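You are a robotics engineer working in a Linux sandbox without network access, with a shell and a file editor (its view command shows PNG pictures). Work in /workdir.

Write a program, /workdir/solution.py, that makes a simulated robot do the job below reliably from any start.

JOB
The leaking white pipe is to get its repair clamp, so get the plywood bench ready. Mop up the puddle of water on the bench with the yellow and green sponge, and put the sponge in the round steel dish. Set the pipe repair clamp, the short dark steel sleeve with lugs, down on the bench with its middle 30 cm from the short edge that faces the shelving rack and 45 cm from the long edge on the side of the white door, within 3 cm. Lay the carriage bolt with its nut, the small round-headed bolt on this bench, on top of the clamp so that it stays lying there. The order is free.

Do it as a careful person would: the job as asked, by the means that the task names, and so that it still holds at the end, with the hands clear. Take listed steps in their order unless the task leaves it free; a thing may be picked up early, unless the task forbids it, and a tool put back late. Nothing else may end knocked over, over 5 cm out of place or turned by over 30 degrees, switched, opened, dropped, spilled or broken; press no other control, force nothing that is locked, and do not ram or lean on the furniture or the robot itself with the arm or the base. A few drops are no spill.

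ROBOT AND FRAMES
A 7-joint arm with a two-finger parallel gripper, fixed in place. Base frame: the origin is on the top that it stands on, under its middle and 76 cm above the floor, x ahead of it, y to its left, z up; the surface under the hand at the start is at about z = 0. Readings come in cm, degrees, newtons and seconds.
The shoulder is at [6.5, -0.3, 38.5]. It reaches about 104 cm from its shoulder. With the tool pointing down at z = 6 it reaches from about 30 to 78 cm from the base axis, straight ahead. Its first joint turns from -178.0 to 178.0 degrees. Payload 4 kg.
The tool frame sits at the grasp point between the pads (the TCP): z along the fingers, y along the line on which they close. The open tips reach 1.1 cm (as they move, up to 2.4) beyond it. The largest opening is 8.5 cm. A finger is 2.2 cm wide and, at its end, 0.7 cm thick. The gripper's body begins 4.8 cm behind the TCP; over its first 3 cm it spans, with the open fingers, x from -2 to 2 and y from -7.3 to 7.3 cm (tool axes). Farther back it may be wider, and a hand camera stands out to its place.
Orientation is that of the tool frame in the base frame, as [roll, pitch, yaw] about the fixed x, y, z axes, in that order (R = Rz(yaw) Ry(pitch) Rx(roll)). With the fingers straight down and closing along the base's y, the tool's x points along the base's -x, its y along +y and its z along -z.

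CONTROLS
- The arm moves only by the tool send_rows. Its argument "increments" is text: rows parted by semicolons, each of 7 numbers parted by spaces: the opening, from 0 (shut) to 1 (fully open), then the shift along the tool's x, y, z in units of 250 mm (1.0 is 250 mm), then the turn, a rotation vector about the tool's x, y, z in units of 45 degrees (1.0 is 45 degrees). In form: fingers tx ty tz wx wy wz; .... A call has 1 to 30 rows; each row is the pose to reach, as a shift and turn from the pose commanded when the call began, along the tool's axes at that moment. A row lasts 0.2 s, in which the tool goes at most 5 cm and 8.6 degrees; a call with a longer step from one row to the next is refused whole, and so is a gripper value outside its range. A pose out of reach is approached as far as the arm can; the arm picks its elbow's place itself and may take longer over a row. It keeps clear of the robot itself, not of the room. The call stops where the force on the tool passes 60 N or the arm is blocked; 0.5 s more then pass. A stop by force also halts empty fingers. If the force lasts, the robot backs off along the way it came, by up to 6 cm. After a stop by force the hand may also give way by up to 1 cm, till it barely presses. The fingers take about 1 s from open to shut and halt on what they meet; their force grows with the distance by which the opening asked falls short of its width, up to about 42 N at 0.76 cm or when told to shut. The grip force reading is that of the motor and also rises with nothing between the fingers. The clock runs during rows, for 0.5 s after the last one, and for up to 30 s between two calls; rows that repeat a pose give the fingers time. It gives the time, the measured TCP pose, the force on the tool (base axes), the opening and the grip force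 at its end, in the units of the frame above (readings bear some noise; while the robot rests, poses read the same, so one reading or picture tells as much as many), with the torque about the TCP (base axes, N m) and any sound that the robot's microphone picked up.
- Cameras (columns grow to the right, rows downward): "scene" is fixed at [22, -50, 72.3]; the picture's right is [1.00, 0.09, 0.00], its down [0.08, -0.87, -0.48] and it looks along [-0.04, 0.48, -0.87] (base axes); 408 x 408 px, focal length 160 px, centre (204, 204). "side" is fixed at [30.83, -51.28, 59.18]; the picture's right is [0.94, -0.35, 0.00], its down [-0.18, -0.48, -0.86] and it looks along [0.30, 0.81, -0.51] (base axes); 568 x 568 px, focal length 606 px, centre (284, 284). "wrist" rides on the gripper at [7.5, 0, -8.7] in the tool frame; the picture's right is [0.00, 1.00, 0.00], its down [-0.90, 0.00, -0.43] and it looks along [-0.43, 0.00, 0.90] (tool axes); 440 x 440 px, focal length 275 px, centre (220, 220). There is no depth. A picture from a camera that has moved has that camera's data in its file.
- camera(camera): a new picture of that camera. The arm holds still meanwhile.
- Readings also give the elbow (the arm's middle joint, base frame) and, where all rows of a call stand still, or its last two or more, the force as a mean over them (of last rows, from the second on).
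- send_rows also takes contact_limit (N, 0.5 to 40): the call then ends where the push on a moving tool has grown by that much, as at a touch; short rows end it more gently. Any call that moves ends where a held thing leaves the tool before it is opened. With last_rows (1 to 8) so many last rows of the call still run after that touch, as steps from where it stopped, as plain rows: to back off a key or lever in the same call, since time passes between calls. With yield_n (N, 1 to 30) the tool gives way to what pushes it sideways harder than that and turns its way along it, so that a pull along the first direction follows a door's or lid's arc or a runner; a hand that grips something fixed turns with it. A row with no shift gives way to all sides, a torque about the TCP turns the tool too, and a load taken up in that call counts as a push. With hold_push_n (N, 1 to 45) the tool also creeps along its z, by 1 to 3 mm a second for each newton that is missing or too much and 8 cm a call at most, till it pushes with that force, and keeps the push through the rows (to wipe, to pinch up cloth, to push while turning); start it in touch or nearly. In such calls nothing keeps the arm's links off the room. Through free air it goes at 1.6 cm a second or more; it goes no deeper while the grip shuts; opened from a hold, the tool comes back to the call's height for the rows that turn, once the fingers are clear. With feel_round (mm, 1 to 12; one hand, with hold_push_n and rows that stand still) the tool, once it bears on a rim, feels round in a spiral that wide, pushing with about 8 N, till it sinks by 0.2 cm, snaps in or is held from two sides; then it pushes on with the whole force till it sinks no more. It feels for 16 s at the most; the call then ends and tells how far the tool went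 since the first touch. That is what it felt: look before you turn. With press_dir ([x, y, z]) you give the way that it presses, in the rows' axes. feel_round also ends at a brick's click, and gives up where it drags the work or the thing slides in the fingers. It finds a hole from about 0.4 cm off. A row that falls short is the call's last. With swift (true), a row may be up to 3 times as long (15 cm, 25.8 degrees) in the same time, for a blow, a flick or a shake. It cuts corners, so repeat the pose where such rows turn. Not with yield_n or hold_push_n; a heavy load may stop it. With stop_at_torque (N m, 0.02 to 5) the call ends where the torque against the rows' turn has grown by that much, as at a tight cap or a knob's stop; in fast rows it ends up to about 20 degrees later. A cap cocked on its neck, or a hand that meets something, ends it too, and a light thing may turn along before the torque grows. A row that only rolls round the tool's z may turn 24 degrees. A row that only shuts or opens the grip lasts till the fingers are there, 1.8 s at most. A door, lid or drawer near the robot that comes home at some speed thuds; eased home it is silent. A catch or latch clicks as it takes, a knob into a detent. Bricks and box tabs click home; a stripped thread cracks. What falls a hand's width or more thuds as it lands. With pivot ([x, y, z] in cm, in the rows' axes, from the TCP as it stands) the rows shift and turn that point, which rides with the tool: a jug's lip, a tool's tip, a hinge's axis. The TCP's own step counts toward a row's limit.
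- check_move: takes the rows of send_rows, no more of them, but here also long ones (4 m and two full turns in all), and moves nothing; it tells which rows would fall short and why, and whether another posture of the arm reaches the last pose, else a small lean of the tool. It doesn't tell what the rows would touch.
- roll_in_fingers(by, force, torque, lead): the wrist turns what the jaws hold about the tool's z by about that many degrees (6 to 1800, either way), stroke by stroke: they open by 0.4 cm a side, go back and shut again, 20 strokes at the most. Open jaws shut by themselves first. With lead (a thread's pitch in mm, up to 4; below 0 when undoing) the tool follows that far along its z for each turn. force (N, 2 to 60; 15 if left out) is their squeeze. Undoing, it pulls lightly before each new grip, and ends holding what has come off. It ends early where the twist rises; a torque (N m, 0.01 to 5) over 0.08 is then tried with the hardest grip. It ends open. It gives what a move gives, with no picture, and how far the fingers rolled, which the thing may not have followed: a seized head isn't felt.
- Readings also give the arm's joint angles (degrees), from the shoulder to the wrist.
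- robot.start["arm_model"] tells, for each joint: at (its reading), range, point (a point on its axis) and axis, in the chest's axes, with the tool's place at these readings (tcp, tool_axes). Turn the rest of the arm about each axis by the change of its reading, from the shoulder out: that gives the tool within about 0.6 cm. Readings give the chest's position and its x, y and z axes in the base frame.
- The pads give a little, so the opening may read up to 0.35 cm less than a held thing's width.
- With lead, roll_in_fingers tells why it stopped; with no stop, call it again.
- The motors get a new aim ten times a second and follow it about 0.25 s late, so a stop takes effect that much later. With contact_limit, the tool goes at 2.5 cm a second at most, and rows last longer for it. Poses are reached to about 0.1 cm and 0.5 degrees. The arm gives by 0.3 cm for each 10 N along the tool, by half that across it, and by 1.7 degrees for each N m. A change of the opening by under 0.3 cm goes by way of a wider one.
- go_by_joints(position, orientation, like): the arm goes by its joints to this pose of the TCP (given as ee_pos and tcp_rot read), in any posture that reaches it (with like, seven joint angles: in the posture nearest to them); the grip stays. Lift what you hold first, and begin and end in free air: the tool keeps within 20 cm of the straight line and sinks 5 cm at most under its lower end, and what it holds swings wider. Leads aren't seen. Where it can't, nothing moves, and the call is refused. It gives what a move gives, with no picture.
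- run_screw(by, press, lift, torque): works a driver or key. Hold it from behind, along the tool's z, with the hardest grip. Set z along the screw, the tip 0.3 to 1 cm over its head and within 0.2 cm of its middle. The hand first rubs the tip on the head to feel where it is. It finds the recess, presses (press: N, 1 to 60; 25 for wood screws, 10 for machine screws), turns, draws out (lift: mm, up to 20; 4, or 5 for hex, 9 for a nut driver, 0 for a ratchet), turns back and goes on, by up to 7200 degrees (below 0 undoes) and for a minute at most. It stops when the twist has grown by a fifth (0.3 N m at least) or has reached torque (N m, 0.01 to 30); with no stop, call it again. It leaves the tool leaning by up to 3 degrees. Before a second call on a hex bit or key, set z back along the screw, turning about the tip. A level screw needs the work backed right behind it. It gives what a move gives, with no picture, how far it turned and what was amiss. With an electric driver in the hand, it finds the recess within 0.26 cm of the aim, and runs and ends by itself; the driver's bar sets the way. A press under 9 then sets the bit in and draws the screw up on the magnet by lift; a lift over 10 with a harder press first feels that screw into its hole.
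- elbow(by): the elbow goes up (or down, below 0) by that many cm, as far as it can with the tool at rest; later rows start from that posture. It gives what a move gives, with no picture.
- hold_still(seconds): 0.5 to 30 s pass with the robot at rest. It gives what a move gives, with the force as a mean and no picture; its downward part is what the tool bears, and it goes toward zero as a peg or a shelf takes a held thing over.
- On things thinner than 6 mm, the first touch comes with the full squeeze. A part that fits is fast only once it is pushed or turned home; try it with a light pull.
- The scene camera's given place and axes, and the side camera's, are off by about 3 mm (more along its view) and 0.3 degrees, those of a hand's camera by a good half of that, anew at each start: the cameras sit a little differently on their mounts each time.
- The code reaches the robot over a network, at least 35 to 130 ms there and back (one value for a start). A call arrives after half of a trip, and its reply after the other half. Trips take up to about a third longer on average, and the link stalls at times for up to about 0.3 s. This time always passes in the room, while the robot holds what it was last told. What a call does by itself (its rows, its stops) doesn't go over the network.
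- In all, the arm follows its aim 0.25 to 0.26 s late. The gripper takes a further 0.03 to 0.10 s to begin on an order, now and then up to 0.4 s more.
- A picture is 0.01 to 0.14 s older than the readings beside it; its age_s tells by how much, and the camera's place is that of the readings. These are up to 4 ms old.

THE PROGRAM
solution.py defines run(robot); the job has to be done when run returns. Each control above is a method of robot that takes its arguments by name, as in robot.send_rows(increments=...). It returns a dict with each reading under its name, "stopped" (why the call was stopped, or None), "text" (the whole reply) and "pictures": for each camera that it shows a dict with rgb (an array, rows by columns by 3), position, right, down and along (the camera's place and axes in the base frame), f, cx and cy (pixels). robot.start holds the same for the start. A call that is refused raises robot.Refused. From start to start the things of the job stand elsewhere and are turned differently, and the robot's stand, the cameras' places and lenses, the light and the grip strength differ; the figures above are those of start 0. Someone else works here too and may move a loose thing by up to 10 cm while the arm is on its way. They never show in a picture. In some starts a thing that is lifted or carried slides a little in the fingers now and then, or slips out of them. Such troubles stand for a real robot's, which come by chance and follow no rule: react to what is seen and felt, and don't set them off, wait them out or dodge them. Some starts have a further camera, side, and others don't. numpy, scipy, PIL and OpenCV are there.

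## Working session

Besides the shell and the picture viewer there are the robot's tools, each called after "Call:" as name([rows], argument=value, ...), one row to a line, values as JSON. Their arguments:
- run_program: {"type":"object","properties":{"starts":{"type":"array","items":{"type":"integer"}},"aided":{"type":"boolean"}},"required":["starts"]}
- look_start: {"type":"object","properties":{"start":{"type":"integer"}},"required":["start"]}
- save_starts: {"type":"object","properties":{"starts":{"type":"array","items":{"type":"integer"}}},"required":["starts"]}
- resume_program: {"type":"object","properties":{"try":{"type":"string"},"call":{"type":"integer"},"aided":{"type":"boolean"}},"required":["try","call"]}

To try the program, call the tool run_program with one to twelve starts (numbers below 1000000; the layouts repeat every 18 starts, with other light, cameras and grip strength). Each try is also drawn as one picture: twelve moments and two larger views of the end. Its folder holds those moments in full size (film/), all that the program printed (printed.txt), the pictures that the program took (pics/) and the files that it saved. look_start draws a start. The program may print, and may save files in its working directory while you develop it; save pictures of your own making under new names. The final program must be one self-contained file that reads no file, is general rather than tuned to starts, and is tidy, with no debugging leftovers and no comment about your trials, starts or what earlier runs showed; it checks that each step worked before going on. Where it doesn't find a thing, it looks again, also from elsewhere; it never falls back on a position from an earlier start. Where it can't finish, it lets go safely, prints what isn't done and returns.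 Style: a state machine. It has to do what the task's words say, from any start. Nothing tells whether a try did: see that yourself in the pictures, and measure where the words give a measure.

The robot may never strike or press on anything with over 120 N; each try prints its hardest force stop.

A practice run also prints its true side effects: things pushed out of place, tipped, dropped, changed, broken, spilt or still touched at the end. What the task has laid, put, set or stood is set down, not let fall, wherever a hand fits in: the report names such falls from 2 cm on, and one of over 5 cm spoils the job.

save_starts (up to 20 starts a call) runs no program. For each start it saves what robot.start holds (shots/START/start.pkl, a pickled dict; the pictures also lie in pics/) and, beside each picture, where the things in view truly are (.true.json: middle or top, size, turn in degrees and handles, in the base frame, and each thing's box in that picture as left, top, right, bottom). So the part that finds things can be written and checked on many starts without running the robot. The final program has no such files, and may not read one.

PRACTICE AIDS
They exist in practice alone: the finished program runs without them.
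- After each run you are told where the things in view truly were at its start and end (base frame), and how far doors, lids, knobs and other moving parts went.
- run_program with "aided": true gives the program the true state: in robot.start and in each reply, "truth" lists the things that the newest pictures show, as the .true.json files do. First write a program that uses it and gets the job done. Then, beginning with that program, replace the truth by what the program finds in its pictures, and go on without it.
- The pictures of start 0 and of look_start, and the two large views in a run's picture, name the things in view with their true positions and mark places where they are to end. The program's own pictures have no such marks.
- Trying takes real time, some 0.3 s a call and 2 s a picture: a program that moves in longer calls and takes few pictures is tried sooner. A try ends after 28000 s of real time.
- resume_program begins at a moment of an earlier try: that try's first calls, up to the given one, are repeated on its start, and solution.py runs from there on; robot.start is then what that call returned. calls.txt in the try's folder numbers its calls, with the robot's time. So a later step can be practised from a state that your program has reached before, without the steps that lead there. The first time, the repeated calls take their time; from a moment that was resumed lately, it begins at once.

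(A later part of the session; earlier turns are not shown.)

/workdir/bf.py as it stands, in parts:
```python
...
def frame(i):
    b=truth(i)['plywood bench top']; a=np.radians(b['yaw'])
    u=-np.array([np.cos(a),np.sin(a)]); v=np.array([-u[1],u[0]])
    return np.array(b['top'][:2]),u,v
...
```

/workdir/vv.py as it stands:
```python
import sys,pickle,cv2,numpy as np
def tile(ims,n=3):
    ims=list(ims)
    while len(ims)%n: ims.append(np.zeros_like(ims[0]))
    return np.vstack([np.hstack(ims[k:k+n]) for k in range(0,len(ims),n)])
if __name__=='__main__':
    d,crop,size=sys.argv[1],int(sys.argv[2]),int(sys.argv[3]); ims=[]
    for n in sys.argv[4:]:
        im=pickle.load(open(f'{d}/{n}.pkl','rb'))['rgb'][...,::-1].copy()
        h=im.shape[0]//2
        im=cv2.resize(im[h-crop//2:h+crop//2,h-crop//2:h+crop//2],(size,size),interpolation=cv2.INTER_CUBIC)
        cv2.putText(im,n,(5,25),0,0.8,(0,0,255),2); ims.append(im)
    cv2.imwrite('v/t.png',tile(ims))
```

View /workdir/v/t.png

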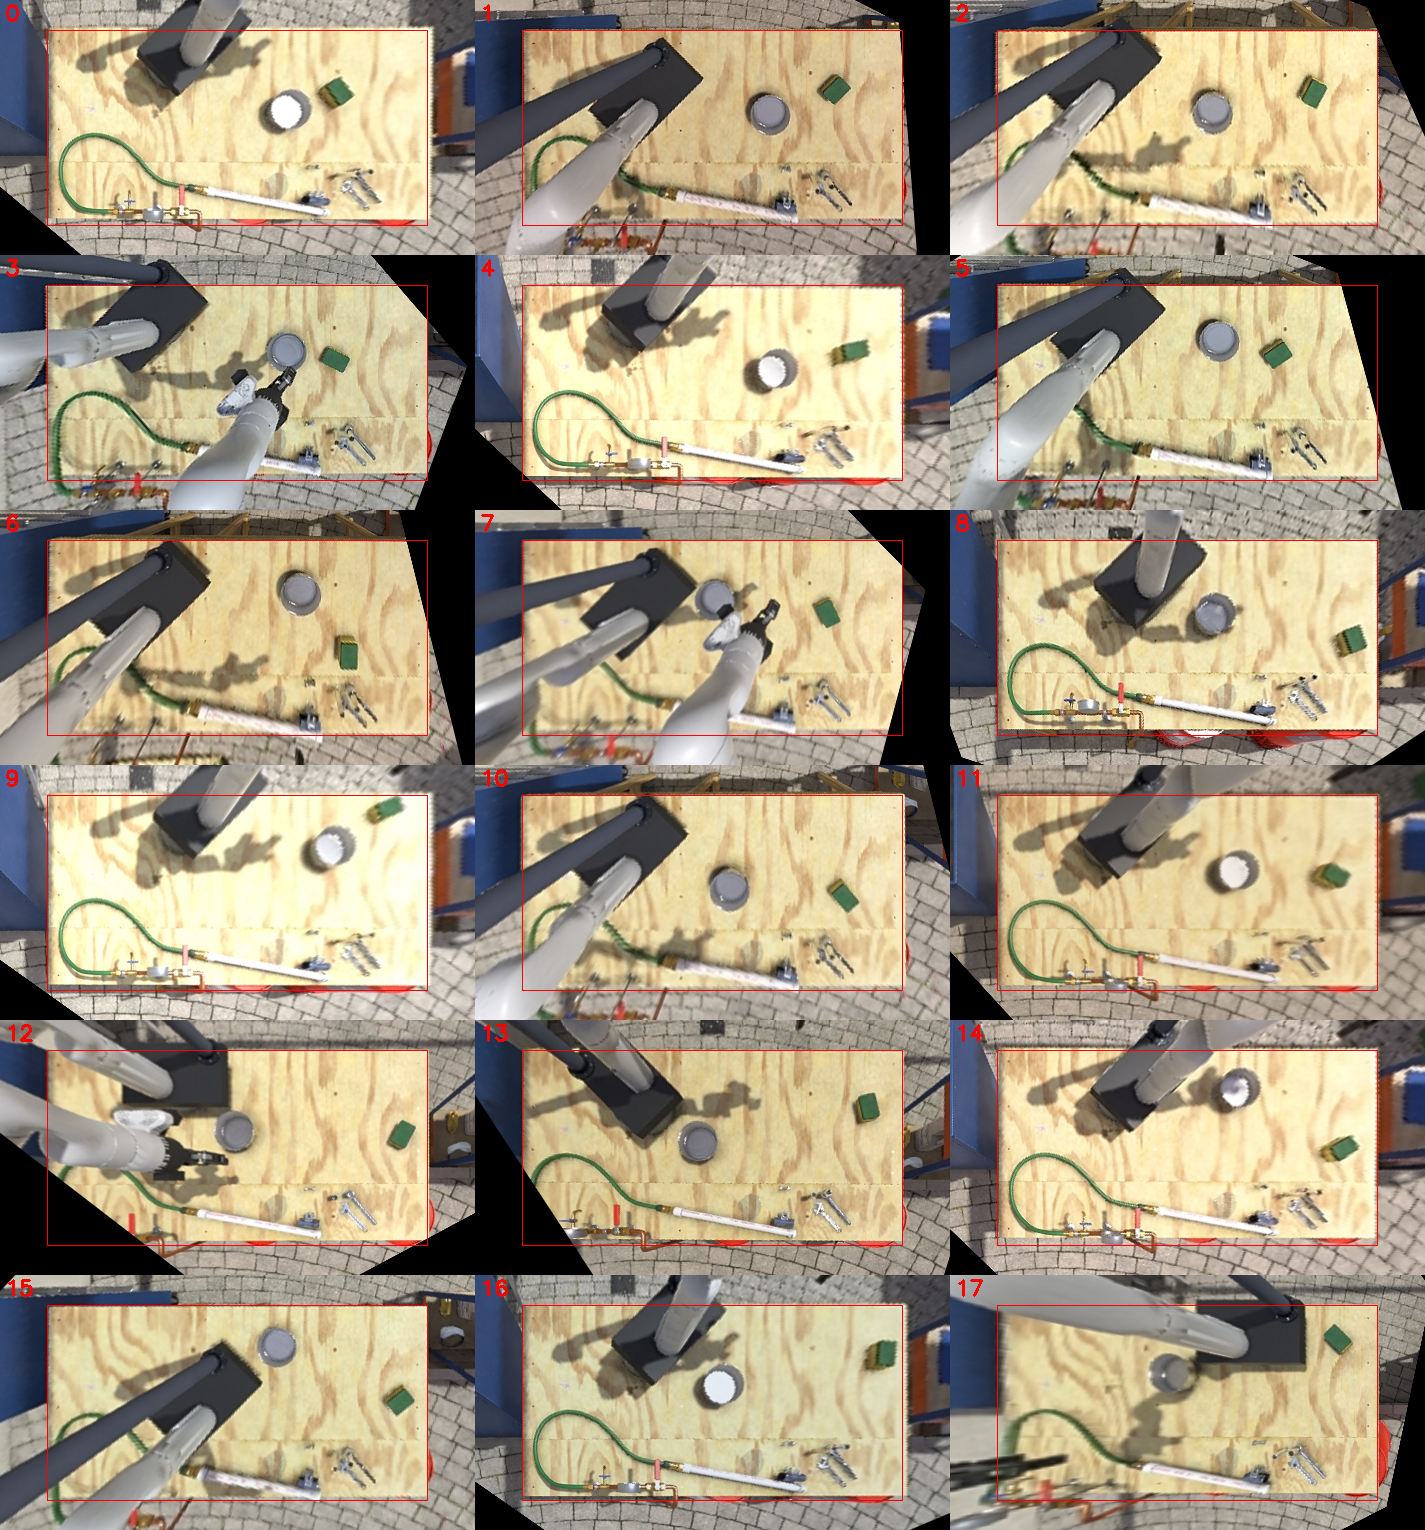

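```bash
mkdir -p /workdir/src; cd /workdir; cat > src/a_head.py <<'E'
"""Gets the plywood bench ready for the pipe repair.

The robot mops up the puddle, puts the sponge in the dish, sets the clamp down at
its measured place and lays the carriage bolt on top of it. The job is a state
machine (class Job): each state looks, acts, checks and names the next state.

Lengths are in cm and angles in degrees, in the robot's base frame; the bench top
is the plane z = 0.
"""
from dataclasses import dataclass, replace
from itertools import product

import cv2
import numpy as np
from scipy import ndimage, sparse
from scipy.sparse.csgraph import dijkstra
from scipy.spatial.transform import Rotation

UP = np.array([0.0, 0.0, 1.0])


class Trouble(Exception):
    """A step did not work out; the state machine decides how to go on."""


# ------------------------------------------------------------------ geometry

def wrap(angle):
    return (angle + 180.0) % 360.0 - 180.0


def unit(angle):
    """The level unit vector that points at this angle."""
    return np.array([np.cos(np.radians(angle)), np.sin(np.radians(angle)), 0.0])


def bearing(vector):
    return float(np.degrees(np.arctan2(vector[1], vector[0])))


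def flat(point, z=0.0):
    return np.array([point[0], point[1], z], float)


def apart(a, b):
    """Level distance between two points."""
    return float(np.hypot(a[0] - b[0], a[1] - b[1]))


@dataclass(frozen=True)
class Place:
    """A point on the bench top with a direction; serves as a local frame."""
    at: np.ndarray
    angle: float = 0.0
    score: float = 0.0

    def point(self, ahead, left=0.0, z=0.0):
        return flat(self.at, z) + ahead * unit(self.angle) + left * unit(self.angle + 90)

    def world(self, points):
        return flat(self.at) + np.asarray(points, float) @ self.axes()

    def local(self, points):
        return (np.asarray(points, float) - flat(self.at)) @ self.axes().T

    def axes(self):
        return np.array([unit(self.angle), unit(self.angle + 90), UP])


class Grid:
    """Square cells over a rectangle of a Place: columns run ahead, rows to the left."""

    def __init__(self, place, ahead, left, cell):
        self.place, self.cell = place, cell
        self.corner = np.array([ahead[0], left[0]], float)
        self.ahead, self.left = np.meshgrid(np.arange(ahead[0], ahead[1] + cell / 2, cell),
                                            np.arange(left[0], left[1] + cell / 2, cell))
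        self.shape = self.ahead.shape
        self.points = place.world(np.dstack([self.ahead, self.left, np.zeros(self.shape)]))

    @classmethod
    def around(cls, place, half, cell):
        return cls(place, (-half, half), (-half, half), cell)

    def point(self, column, row):
        return self.place.point(*(self.corner + self.cell * np.array([column, row])))

    def cells(self, points):
        """Column and row (not rounded) of these points."""
        return (self.place.local(points)[..., :2] - self.corner) / self.cell

    def index(self, point):
        column, row = np.round(self.cells(point)).astype(int)
        return np.clip(row, 0, self.shape[0] - 1), np.clip(column, 0, self.shape[1] - 1)

    def disc(self, radius):
        size = 2 * max(1, round(radius / self.cell)) + 1
        return cv2.getStructuringElement(cv2.MORPH_ELLIPSE, (size, size))

    def grow(self, layer, radius):
        grown = cv2.dilate(layer.astype(np.float32), self.disc(radius))
        return grown.astype(layer.dtype)

    def shrink(self, mask, radius):
        return ~self.grow(~mask, radius)

    def distance(self, point):
        return np.hypot(self.points[..., 0] - point[0], self.points[..., 1] - point[1])

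E
cat > src/b_arm.py <<'E'

# ----------------------------------------------------------------------- arm

SHOULDER = np.array([6.0, 0.0, 38.5])
HAND_LENGTH = 30.95                     # wrist centre to TCP
WRIST_RANGE = (25.5, 72.3)              # usable distance from shoulder to wrist centre
FULL_OPENING = 8.5
CAMERA_MOUNT = np.array([7.5, 0.0, -8.7])
CAMERA_LEAN = 25.5                      # the hand camera looks back at the fingers by this much
FINGERS_DOWN = np.diag([1.0, -1.0, -1.0])


def azimuth(point):
    return bearing(point - SHOULDER)


def tool_axes(heading, pitch=0.0, roll=0.0):
    """Fingers down, camera toward the heading; pitch leans the fingertips that way."""
    return Rotation.from_euler("ZYX", [heading, -pitch, roll], degrees=True).as_matrix() @ FINGERS_DOWN


def tip_reach(opening):
    """How far the fingertips stand out beyond the TCP at this opening."""
    return np.sqrt(5.71 ** 2 - (opening / 2 - 0.54) ** 2) - 3.24


def tip_depth(axes, openings):
    """How far the lowest fingertip corner gets below the TCP over these openings."""
    slope = np.abs(axes[2])
    return max(1.1 * slope[0] + (w / 2 + 0.7) * slope[1] + tip_reach(w) * slope[2] for w in openings)


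@dataclass(frozen=True)
class Pose:
    at: np.ndarray
    axes: np.ndarray

    @property
    def heading(self):
        return bearing(self.axes[:, 0])

    def shifted(self, shift):
        return Pose(self.at + shift, self.axes)

    def turn_to(self, other):
        return Rotation.from_matrix(self.axes.T @ other.axes).as_rotvec(degrees=True)

    def stretch(self):
        return float(np.linalg.norm(self.at - HAND_LENGTH * self.axes[:, 2] - SHOULDER))

    def in_reach(self):
        return WRIST_RANGE[0] <= self.stretch() <= WRIST_RANGE[1]

    def leaned_into_reach(self):
        """This pose, leaned outward or inward as little as the arm needs."""
        sign = 1 if self.stretch() > WRIST_RANGE[1] else -1
        for lean in np.arange(0, 45, 0.25):
            turn = Rotation.from_rotvec(sign * lean * unit(azimuth(self.at) - 90), degrees=True)
            pose = Pose(self.at, turn.as_matrix() @ self.axes)
            if pose.in_reach():
                return pose
        return self


class Arm:
    """Moves the tool through poses in the base frame and keeps the last readings."""

    def __init__(self, robot):
        self.robot = robot
        self.note(robot.start)
        self.opening = min(self.width, FULL_OPENING)

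    def note(self, reply):
        self.reply = reply
        axes = Rotation.from_euler("xyz", reply["tcp_rot"], degrees=True).as_matrix()
        self.pose = Pose(np.array(reply["ee_pos"], float), axes)
        self.width = reply["grip_width"]
        return reply

    def look(self, camera="wrist"):
        picture = self.note(self.robot.camera(camera=camera))["pictures"][camera]
        return View(picture, self.pose if camera == "wrist" else None, self.width)

    def wait(self, seconds):
        self.note(self.robot.hold_still(seconds=seconds))

    def send(self, poses, **options):
        """Runs one row for each pose; tells why the arm stopped, or None."""
        for first in range(0, len(poses), 30):
            rows = [[self.opening / FULL_OPENING, *(self.pose.axes.T @ (pose.at - self.pose.at) / 25),
                     *(self.pose.turn_to(pose) / 45)] for pose in poses[first:first + 30]]
            text = "; ".join(" ".join(f"{value:.5f}" for value in row) for row in rows)
            stopped = self.note(self.robot.send_rows(increments=text, **options))["stopped"]
            if stopped:
                return stopped
        return None

    def rows_through(self, poses, step):
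        """Even steps of at most `step` cm and 7.5 degrees along straight lines through the poses."""
        knots = [self.pose, *poses]
        spans = [max(np.linalg.norm(b.at - a.at) / step, np.linalg.norm(a.turn_to(b)) / 7.5, 1e-6)
                 for a, b in zip(knots, knots[1:])]
        marks = np.concatenate([[0], np.cumsum(spans)])
        rows = []
        for mark in np.linspace(0, marks[-1], int(np.ceil(marks[-1])) + 1)[1:]:
            k = min(np.searchsorted(marks, mark) - 1, len(spans) - 1)
            a, b, share = knots[k], knots[k + 1], (mark - marks[k]) / spans[k]
            turn = Rotation.from_rotvec(share * a.turn_to(b), degrees=True).as_matrix()
            rows.append(Pose(a.at + share * (b.at - a.at), a.axes @ turn))
        return rows

    def move(self, *poses, step=4.0, **options):
        """A free move; raises Trouble if it is stopped or falls short."""
        stopped = self.send(self.rows_through(poses, step), **options)
        if stopped:
            raise Trouble(f"the arm was stopped: {stopped}")
        if np.linalg.norm(self.pose.at - poses[-1].at) > 2.0:
            raise Trouble("the arm fell short of its aim")

    def settle(self, pose):
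        """Takes out what a longer move has left over."""
        if np.linalg.norm(self.pose.at - pose.at) > 0.1 or np.linalg.norm(self.pose.turn_to(pose)) > 0.7:
            self.move(pose)

    def feel(self, pose, force, step=0.3):
        """Moves gently toward the pose; tells whether a touch ended the move."""
        return self.send(self.rows_through([pose], step), contact_limit=force) is not None

    def grip(self, opening):
        self.opening = float(np.clip(opening, 0.0, FULL_OPENING))
        self.send([self.pose] * 2)

    def rise_to(self, z):
        if self.pose.at[2] < z - 0.2:
            self.move(Pose(flat(self.pose.at, z), self.pose.axes).leaned_into_reach())

    def along(self, points, goal):
        """Poses at the points that turn the hand to the goal's axes, the way the wrist allows."""
        def attitude(pose):
            turn = Rotation.from_euler("z", -azimuth(pose.at), degrees=True).as_matrix()
            return Rotation.from_matrix(turn @ pose.axes @ FINGERS_DOWN).as_euler("ZYX", degrees=True)

        first, last = attitude(self.pose), attitude(goal)
        joints = self.reply["joint angles"]
        twist = joints[6] + joints[4] * np.cos(np.radians(joints[5]))
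        first[0] = twist + wrap(first[0] - twist)
        poses = []
        for point, share in zip(points, np.linspace(0, 1, len(points) + 1)[1:]):
            swing, nod, roll = first + share * (last - first)
            poses.append(Pose(point, tool_axes(azimuth(point) + swing, -nod, roll)).leaned_into_reach())
        return poses

    def travel(self, goal, floor):
        """Goes round the robot's own base to the goal, with the TCP above `floor` on the way."""
        self.rise_to(floor)
        ends = [np.array([azimuth(p), apart(p, SHOULDER), max(p[2], floor)]) for p in (self.pose.at, goal.at)]
        points = [flat(SHOULDER, z) + radius * unit(angle) for angle, radius, z in np.linspace(*ends, 41)[1:]]
        self.move(*self.along(points, goal), goal)


def camera_pose(target, height, swing=0.0, slant=0.0):
    """A hand pose that shows the target from `height` above the bench, clear of the fingers.

    The camera stands `slant` degrees off the vertical, on the side of its heading, which is
    `swing` degrees off the radial; both give way to what the arm can reach.
    """
    best = None
    for swung, extra in product((swing, swing / 2, 0.0), range(-50, 51, 5)):
        heading = azimuth(target) + swung
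        axes = tool_axes(heading, CAMERA_LEAN - 13 - slant - extra)
        eye = flat(target, height) + height * np.tan(np.radians(slant + extra)) * unit(heading)
        pose = Pose(eye - axes @ CAMERA_MOUNT, axes)
        wrist = pose.at - HAND_LENGTH * axes[:, 2]
        cost = abs(extra) + 0.3 * abs(swung - swing)
        if 30 < pose.stretch() < 71 and apart(wrist, SHOULDER) > 27 and abs(azimuth(wrist)) < 135:
            if best is None or cost < best[0]:
                best = cost, pose
    if best is None:
        raise Trouble("no pose of the arm shows that spot")
    return best[1]

E
cat > src/c_view.py <<'E'

# -------------------------------------------------------------------- vision

class View:
    """One picture with its camera."""

    def __init__(self, picture, hand=None, width=FULL_OPENING):
        self.rgb = np.asarray(picture["rgb"], np.float32)
        self.eye = np.array(picture["position"], float)
        self.axes = np.array([picture["right"], picture["down"], picture["along"]], float)
        self.focal = picture["f"]
        self.centre = np.array([picture["cx"], picture["cy"]]) - 0.5
        self.hand, self.width = hand, width

    def pixels(self, points):
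        seen = (points - self.eye) @ self.axes.T
        depth = np.maximum(seen[..., 2:], 1e-3)
        return np.clip(self.centre + self.focal * seen[..., :2] / depth, -1e4, 1e4).astype(np.float32)

    def sample(self, layer, points, outside=0.0):
        """What an image-sized layer holds where these points show."""
        return cv2.remap(layer.astype(np.float32), self.pixels(points), None, cv2.INTER_LINEAR,
                         borderMode=cv2.BORDER_CONSTANT, borderValue=(outside,) * 3)

E
cat > e5.py <<'E'
import pickle
def run(robot):
    a=Arm(robot); T={t['name']:t for t in robot.start['truth']}
    b=T['plywood bench top']; B=Place(np.array(b['top']),b['yaw']+180)
    out={'start':{k:v for k,v in robot.start.items()}}
    def shot(n,cam='wrist'):
        a.look(cam); out[n]=dict(pic=a.reply['pictures'][cam],at=a.pose.at,axes=a.pose.axes,width=a.width,truth=a.reply['truth'],q=a.reply['joint angles'])
    def go(n,pose,floor=12):
        try: a.travel(pose,floor); shot(n)
        except Trouble as e: print(n,e,a.reply['joint angles'])
    for k,(u,v) in enumerate([(12,-2),(52,0),(52,-32),(15,-32)]):
        t=B.point(u,v)
        if apart(t,SHOULDER)<30: t=flat(SHOULDER)+30*unit(azimuth(t))
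        go(f's{k}',camera_pose(t,52),20)
    shot('scene','scene')
    pud=B.point(16,-38)
    for k,(sw,sl) in enumerate([(0,0),(50,12),(-50,12)]):
        go(f'p{k}',camera_pose(pud,32,sw,sl))
    c=Place(flat(T['pipe repair clamp']['centre']),T['pipe repair clamp']['yaw']+90)
    go('c0',camera_pose(c.at,22))
    for p in range(0,40,2):
        pose=Pose(c.point(-2.25,0,2.75),tool_axes(c.angle,p))
        if pose.in_reach(): break
    a.grip(5.5); go('c1',pose.shifted(-7*pose.axes[:,2]),9)
    bo=Place(flat(T['carriage bolt']['centre']),B.angle)
    go('b0',camera_pose(bo.at,22))
    a.grip(3.2); go('b1',Pose(bo.point(0,0,9),tool_axes(bo.angle,3)),9)
    a.grip(8.5); a.rise_to(14)
    go('g0',camera_pose(flat(T['sponge']['centre']),26))
    go('d0',camera_pose(flat(T['steel parts dish']['centre']),30))
    pickle.dump(out,open('data.pkl','wb'))
    print({k:(int(v['q'][2]),int(v['q'][4]),int(v['q'][6])) for k,v in out.items() if k in ('s0','p2','c1','d0')})
E
cat src/a_head.py src/b_arm.py src/c_view.py e5.py > solution.py
```

```text
(no output)
```

Call:
run_program(starts=[20,31,35], aided=true)

```text
start 20: the program crashed; ended at 5 s after 2 calls; force stops 0; side effects: none; picture: runs/008_start20/film.png
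truly, at the start (base frame, cm): sponge middle [63.5, 50.2, 1.6]; steel parts dish middle [40.7, 18.1, 2.1], turned 14.0 degrees; pipe repair clamp middle [80.5, 3.8, 0.5], turned -141.0 degrees; plywood bench top top [29.0, 14.8, 0.0], turned -135.0 degrees; carriage bolt middle [71.9, 12.5, 0.9], turned -135.0 degrees
truly, at the end (base frame, cm): sponge middle [63.5, 50.2, 1.6]; steel parts dish middle [40.7, 18.1, 2.1], turned 14.0 degrees; pipe repair clamp middle [80.5, 3.8, 0.5], turned -141.0 degrees; plywood bench top top [29.0, 14.8, 0.0], turned -135.0 degrees; carriage bolt middle [71.9, 12.5, 0.9], turned -135.0 degrees
Traceback (most recent call last):
  File "solution.py", line 328, in run
    go(f's{k}',camera_pose(t,52),20)
    ~~^^^^^^^^^^^^^^^^^^^^^^^^^^^^^^
  File "solution.py", line 323, in go
    try: a.travel(pose,floor); shot(n)
                               ~~~~^^^
  File "solution.py", line 321, in shot
    a.look(cam); out[n]=dict(pic=a.reply['pictures'][cam],at=a.pose.at,axes=a.pose.axes,width=a.width,truth=a.reply['truth'],q=a.reply['joint angles'])
    ~~~~~~^^^^^
  File "solution.py", line 190, in look
    picture = self.note(self.robot.camera(camera=camera))["pictures"][camera]
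              ~~~~~~~~~^^^^^^^^^^^^^^^^^^^^^^^^^^^^^^^^^^
  File "solution.py", line 184, in note
    axes = Rotation.from_euler("xyz", reply["tcp_rot"], degrees=True).as_matrix()
                                      ~~~~~^^^^^^^^^^^
KeyError: 'tcp_rot'

start 31: the program crashed; ended at 4 s after 2 calls; force stops 0; side effects: none; picture: runs/008_start31/film.png
truly, at the start (base frame, cm): sponge middle [61.0, -61.9, 1.6]; steel parts dish middle [4.9, -25.8, 2.1], turned -157.0 degrees; pipe repair clamp middle [7.4, -69.9, 0.5], turned 129.0 degrees; plywood bench top top [18.4, -18.4, 0.0], turned 135.0 degrees; carriage bolt middle [16.0, -61.3, 0.9], turned 135.0 degrees
truly, at the end (base frame, cm): sponge middle [61.0, -61.9, 1.6]; steel parts dish middle [4.9, -25.8, 2.1], turned -157.0 degrees; pipe repair clamp middle [7.4, -69.9, 0.5], turned 129.0 degrees; plywood bench top top [18.4, -18.4, 0.0], turned 135.0 degrees; carriage bolt middle [16.0, -61.3, 0.9], turned 135.0 degrees
Traceback (most recent call last):
  File "solution.py", line 328, in run
    go(f's{k}',camera_pose(t,52),20)
    ~~^^^^^^^^^^^^^^^^^^^^^^^^^^^^^^
  File "solution.py", line 323, in go
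    try: a.travel(pose,floor); shot(n)
                               ~~~~^^^
  File "solution.py", line 321, in shot
    a.look(cam); out[n]=dict(pic=a.reply['pictures'][cam],at=a.pose.at,axes=a.pose.axes,width=a.width,truth=a.reply['truth'],q=a.reply['joint angles'])
    ~~~~~~^^^^^
  File "solution.py", line 190, in look
    picture = self.note(self.robot.camera(camera=camera))["pictures"][camera]
              ~~~~~~~~~^^^^^^^^^^^^^^^^^^^^^^^^^^^^^^^^^^
  File "solution.py", line 184, in note
    axes = Rotation.from_euler("xyz", reply["tcp_rot"], degrees=True).as_matrix()
                                      ~~~~~^^^^^^^^^^^
KeyError: 'tcp_rot'

start 35: the program crashed; ended at 8 s after 3 calls; force stops 0; side effects: none; picture: runs/008_start35/film.png
truly, at the start (base frame, cm): sponge middle [1.2, 31.6, 1.6]; steel parts dish middle [14.7, -31.3, 2.1], turned 97.0 degrees; pipe repair clamp middle [54.2, -0.3, 0.5], turned -96.0 degrees; plywood bench top top [10.0, -29.0, 0.0], turned -90.0 degrees; carriage bolt middle [42.0, -0.4, 0.9], turned -90.0 degrees; pipe repair clamp sprung half middle [54.8, -0.4, 3.0], turned to 16.4 degrees (shut 0.0, open 60.0); deep 9/16 inch socket middle [45.1, 10.1, 3.2], turned -78.0 degrees; wrench sliding jaw middle [50.7, 11.8, 0.6], slid to 2.05 (shut 0.0, open 2.2); 3/8 inch hex nut middle [42.0, 1.3, 0.7], turned -90.0 degrees; short 5/8 inch socket middle [44.2, 15.7, 4.2], turned -90.0 degrees; wrench thumb screw middle [50.9, 14.0, 0.5], turned to 2170.6 degrees (shut 0.0, open 2276.0); ratchet square drive middle [44.2, 15.7, 2.8], turned to -0.0 degrees (shut 0.0, open 360.0); adjustable wrench middle [53.7, 16.7, 0.5], turned -138.0 degrees; ratchet wrench middle [49.5, 20.2, 1.1], turned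 40.0 degrees; capped plastic pipe middle [55.2, -21.3, 1.7], turned -10.0 degrees
truly, at the end (base frame, cm): sponge middle [1.2, 31.6, 1.6]; steel parts dish middle [14.7, -31.3, 2.1], turned 97.0 degrees; pipe repair clamp middle [54.2, -0.3, 0.5], turned -96.0 degrees; plywood bench top top [10.0, -29.0, 0.0], turned -90.0 degrees; carriage bolt middle [42.0, -0.4, 0.9], turned -90.0 degrees
truly, parts that move: pipe repair clamp sprung half turns from 0 (shut) to 60 (open) degrees: 16.4 at the start, 16.4 to 16.4 on the way, 16.4 at the end; wrench sliding jaw slides from 0 (shut) to 22 (open) mm: 20.5 at the start, 20.5 to 20.5 on the way, 20.5 at the end; wrench thumb screw turns from 0 (shut) to 2276 (open) degrees: 2170.6 at the start, 2170.6 to 2170.6 on the way, 2170.6 at the end; ratchet square drive turns from 0 (shut) to 360 (open) degrees: -0 at the start, -0 to -0 on the way, -0 at the end
Traceback (most recent call last):
  File "solution.py", line 328, in run
    go(f's{k}',camera_pose(t,52),20)
    ~~^^^^^^^^^^^^^^^^^^^^^^^^^^^^^^
  File "solution.py", line 323, in go
    try: a.travel(pose,floor); shot(n)
                               ~~~~^^^
  File "solution.py", line 321, in shot
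    a.look(cam); out[n]=dict(pic=a.reply['pictures'][cam],at=a.pose.at,axes=a.pose.axes,width=a.width,truth=a.reply['truth'],q=a.reply['joint angles'])
    ~~~~~~^^^^^
  File "solution.py", line 190, in look
    picture = self.note(self.robot.camera(camera=camera))["pictures"][camera]
              ~~~~~~~~~^^^^^^^^^^^^^^^^^^^^^^^^^^^^^^^^^^
  File "solution.py", line 184, in note
    axes = Rotation.from_euler("xyz", reply["tcp_rot"], degrees=True).as_matrix()
                                      ~~~~~^^^^^^^^^^^
KeyError: 'tcp_rot'
```

```bash
cd /workdir; python3 - <<'E'
s=open('src/b_arm.py').read()
s=s.replace('picture = self.note(self.robot.camera(camera=camera))["pictures"][camera]','picture = self.robot.camera(camera=camera)["pictures"][camera]')
open('src/b_arm.py','w').write(s)
s=open('e5.py').read()
s=s.replace("a.look(cam); out[n]=dict(pic=a.reply['pictures'][cam],at=a.pose.at,axes=a.pose.axes,width=a.width,truth=a.reply['truth']","r=robot.camera(camera=cam); out[n]=dict(pic=r['pictures'][cam],at=a.pose.at,axes=a.pose.axes,width=a.width,truth=r['truth']")
open('e5.py','w').write(s)
E
cat src/a_head.py src/b_arm.py src/c_view.py e5.py > solution.py
```

```text
(no output)
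```

Call:
run_program(starts=[20,31,35], aided=true)

```text
start 20: the program ran to its end; ended at 44 s after 32 calls; force stops 0; side effects: none; picture: runs/009_start20/film.png
truly, at the start (base frame, cm): sponge middle [63.5, 50.2, 1.6]; steel parts dish middle [40.7, 18.1, 2.1], turned 14.0 degrees; pipe repair clamp middle [80.5, 3.8, 0.5], turned -141.0 degrees; plywood bench top top [29.0, 14.8, 0.0], turned -135.0 degrees; carriage bolt middle [71.9, 12.5, 0.9], turned -135.0 degrees
truly, at the end (base frame, cm): sponge middle [63.5, 50.2, 1.6]; steel parts dish middle [40.7, 18.1, 2.1], turned 14.0 degrees; pipe repair clamp middle [80.5, 3.8, 0.5], turned -141.0 degrees; plywood bench top top [29.0, 14.8, 0.0], turned -135.0 degrees; carriage bolt middle [71.9, 12.5, 0.9], turned -135.0 degrees; 3/8 inch hex nut middle [73.0, 13.7, 0.7], turned -135.0 degrees; capped plastic pipe middle [66.4, -11.7, 1.7], turned -55.0 degrees
truly, parts that move: ratchet square drive turns from 0 (shut) to 360 (open) degrees: -0 at the start, -0 to -0 on the way, -0 at the end; wrench sliding jaw slides from 0 (shut) to 22 (open) mm: 20.5 at the start, 20.5 to 20.5 on the way, 20.5 at the end; wrench thumb screw turns from 0 (shut) to 2276 (open) degrees: 2170.6 at the start, 2170.6 to 2170.6 on the way, 2170.6 at the end; pipe repair clamp sprung half turns from 0 (shut) to 60 (open) degrees: 16.4 at the start, 16.4 to 16.4 on the way, 16.4 at the end; hose connector release collar slides from 0 (shut) to 4 (open) mm: -0 at the start, -0 to -0 on the way, -0 at the end; ratchet reversing lever turns from -25 (shut) to 25 (open) degrees: -25 at the start, -25 to -25 on the way, -25 at the end
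{'s0': (14, 1, -1), 'p2': (32, -25, -34), 'c1': (29, -25, -50), 'd0': (9, -10, 11)}

start 31: the program ran to its end; ended at 42 s after 32 calls; force stops 0; side effects: none; picture: runs/009_start31/film.png
truly, at the start (base frame, cm): sponge middle [61.0, -61.9, 1.6]; steel parts dish middle [4.9, -25.8, 2.1], turned -157.0 degrees; pipe repair clamp middle [7.4, -69.9, 0.5], turned 129.0 degrees; plywood bench top top [18.4, -18.4, 0.0], turned 135.0 degrees; carriage bolt middle [16.0, -61.3, 0.9], turned 135.0 degrees
truly, at the end (base frame, cm): sponge middle [61.0, -61.9, 1.6]; steel parts dish middle [4.9, -25.8, 2.1], turned -157.0 degrees; pipe repair clamp middle [7.4, -69.9, 0.5], turned 129.0 degrees; plywood bench top top [18.4, -18.4, 0.0], turned 135.0 degrees; carriage bolt middle [16.0, -61.3, 0.9], turned 135.0 degrees; hose connector release collar middle [-22.5, -35.0, 1.7], slid to -0.0 (shut 0.0, open 0.4); hose quick connector middle [-23.3, -33.9, 1.7], turned -146.0 degrees; red supply valve lever middle [-31.4, -30.0, 13.1], turned to 0.0 degrees (shut 0.0, open 90.0); capped plastic pipe middle [-8.2, -55.8, 1.7], turned -145.0 degrees; 3/8 inch hex nut middle [17.2, -62.4, 0.7], turned 135.0 degrees
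truly, parts that move: ratchet square drive turns from 0 (shut) to 360 (open) degrees: -0 at the start, -0 to -0 on the way, -0 at the end; wrench sliding jaw slides from 0 (shut) to 22 (open) mm: 20.5 at the start, 20.5 to 20.5 on the way, 20.5 at the end; wrench thumb screw turns from 0 (shut) to 2276 (open) degrees: 2170.6 at the start, 2170.6 to 2170.6 on the way, 2170.6 at the end; pipe repair clamp sprung half turns from 0 (shut) to 60 (open) degrees: 16.4 at the start, 16.4 to 16.4 on the way, 16.4 at the end; hose connector release collar slides from 0 (shut) to 4 (open) mm: -0 at the start, -0 to -0 on the way, -0 at the end; ratchet reversing lever turns from -25 (shut) to 25 (open) degrees: -25 at the start, -25 to -25 on the way, -25 at the end; red supply valve lever turns from 0 (shut) to 90 (open) degrees: 0 at the start, 0 to 0 on the way, 0 at the end
{'s0': (0, 0, 0), 'p2': (19, -14, -40), 'c1': (16, -16, -46), 'd0': (0, 0, 1)}

start 35: the program ran to its end; ended at 50 s after 33 calls; force stops 0; side effects: none; picture: runs/009_start35/film.png
truly, at the start (base frame, cm): sponge middle [1.2, 31.6, 1.6]; steel parts dish middle [14.7, -31.3, 2.1], turned 97.0 degrees; pipe repair clamp middle [54.2, -0.3, 0.5], turned -96.0 degrees; plywood bench top top [10.0, -29.0, 0.0], turned -90.0 degrees; carriage bolt middle [42.0, -0.4, 0.9], turned -90.0 degrees; pipe repair clamp sprung half middle [54.8, -0.4, 3.0], turned to 16.4 degrees (shut 0.0, open 60.0); deep 9/16 inch socket middle [45.1, 10.1, 3.2], turned -78.0 degrees; wrench sliding jaw middle [50.7, 11.8, 0.6], slid to 2.05 (shut 0.0, open 2.2); 3/8 inch hex nut middle [42.0, 1.3, 0.7], turned -90.0 degrees; short 5/8 inch socket middle [44.2, 15.7, 4.2], turned -90.0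 degrees; wrench thumb screw middle [50.9, 14.0, 0.5], turned to 2170.6 degrees (shut 0.0, open 2276.0); ratchet square drive middle [44.2, 15.7, 2.8], turned to -0.0 degrees (shut 0.0, open 360.0); adjustable wrench middle [53.7, 16.7, 0.5], turned -138.0 degrees; ratchet wrench middle [49.5, 20.2, 1.1], turned 40.0 degrees; capped plastic pipe middle [55.2, -21.3, 1.7], turned -10.0 degrees
truly, at the end (base frame, cm): sponge middle [1.2, 31.6, 1.6]; steel parts dish middle [14.7, -31.3, 2.1], turned 97.0 degrees; pipe repair clamp middle [54.2, -0.3, 0.5], turned -96.0 degrees; plywood bench top top [10.0, -29.0, 0.0], turned -90.0 degrees; carriage bolt middle [42.0, -0.4, 0.9], turned -90.0 degrees
truly, parts that move: pipe repair clamp sprung half turns from 0 (shut) to 60 (open) degrees: 16.4 at the start, 16.4 to 16.4 on the way, 16.4 at the end; wrench sliding jaw slides from 0 (shut) to 22 (open) mm: 20.5 at the start, 20.5 to 20.5 on the way, 20.5 at the end; wrench thumb screw turns from 0 (shut) to 2276 (open) degrees: 2170.6 at the start, 2170.6 to 2170.6 on the way, 2170.6 at the end; ratchet square drive turns from 0 (shut) to 360 (open) degrees: -0 at the start, -0 to -0 on the way, -0 at the end; red supply valve lever turns from 0 (shut) to 90 (open) degrees: 0 at the start, 0 to 0 on the way, 0 at the end; hose connector release collar slides from 0 (shut) to 4 (open) mm: -0 at the start, -0 to -0 on the way, -0 at the end; ratchet reversing lever turns from -25 (shut) to 25 (open) degrees: -25 at the start, -25 to -25 on the way, -25 at the end
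{'s0': (-2, 0, 0), 'p2': (-14, 10, -60), 'c1': (-21, 29, -31), 'd0': (-8, 5, -6)}
```

```bash
cd /workdir; cat > dv.py <<'E'
import sys,pickle,cv2,numpy as np
from vv import tile
d=pickle.load(open(sys.argv[1]+'/data.pkl','rb')); ims=[]
for n,v in d.items():
    if n in('start','scene'): continue
    im=cv2.resize(v['pic']['rgb'][...,::-1].copy(),(360,360),interpolation=cv2.INTER_AREA); cv2.putText(im,n,(5,25),0,0.8,(0,0,255),2); ims.append(im)
cv2.imwrite('v/t.png',tile(ims,5))
E
python3 dv.py runs/009_start20
```

```text
(no output)
```

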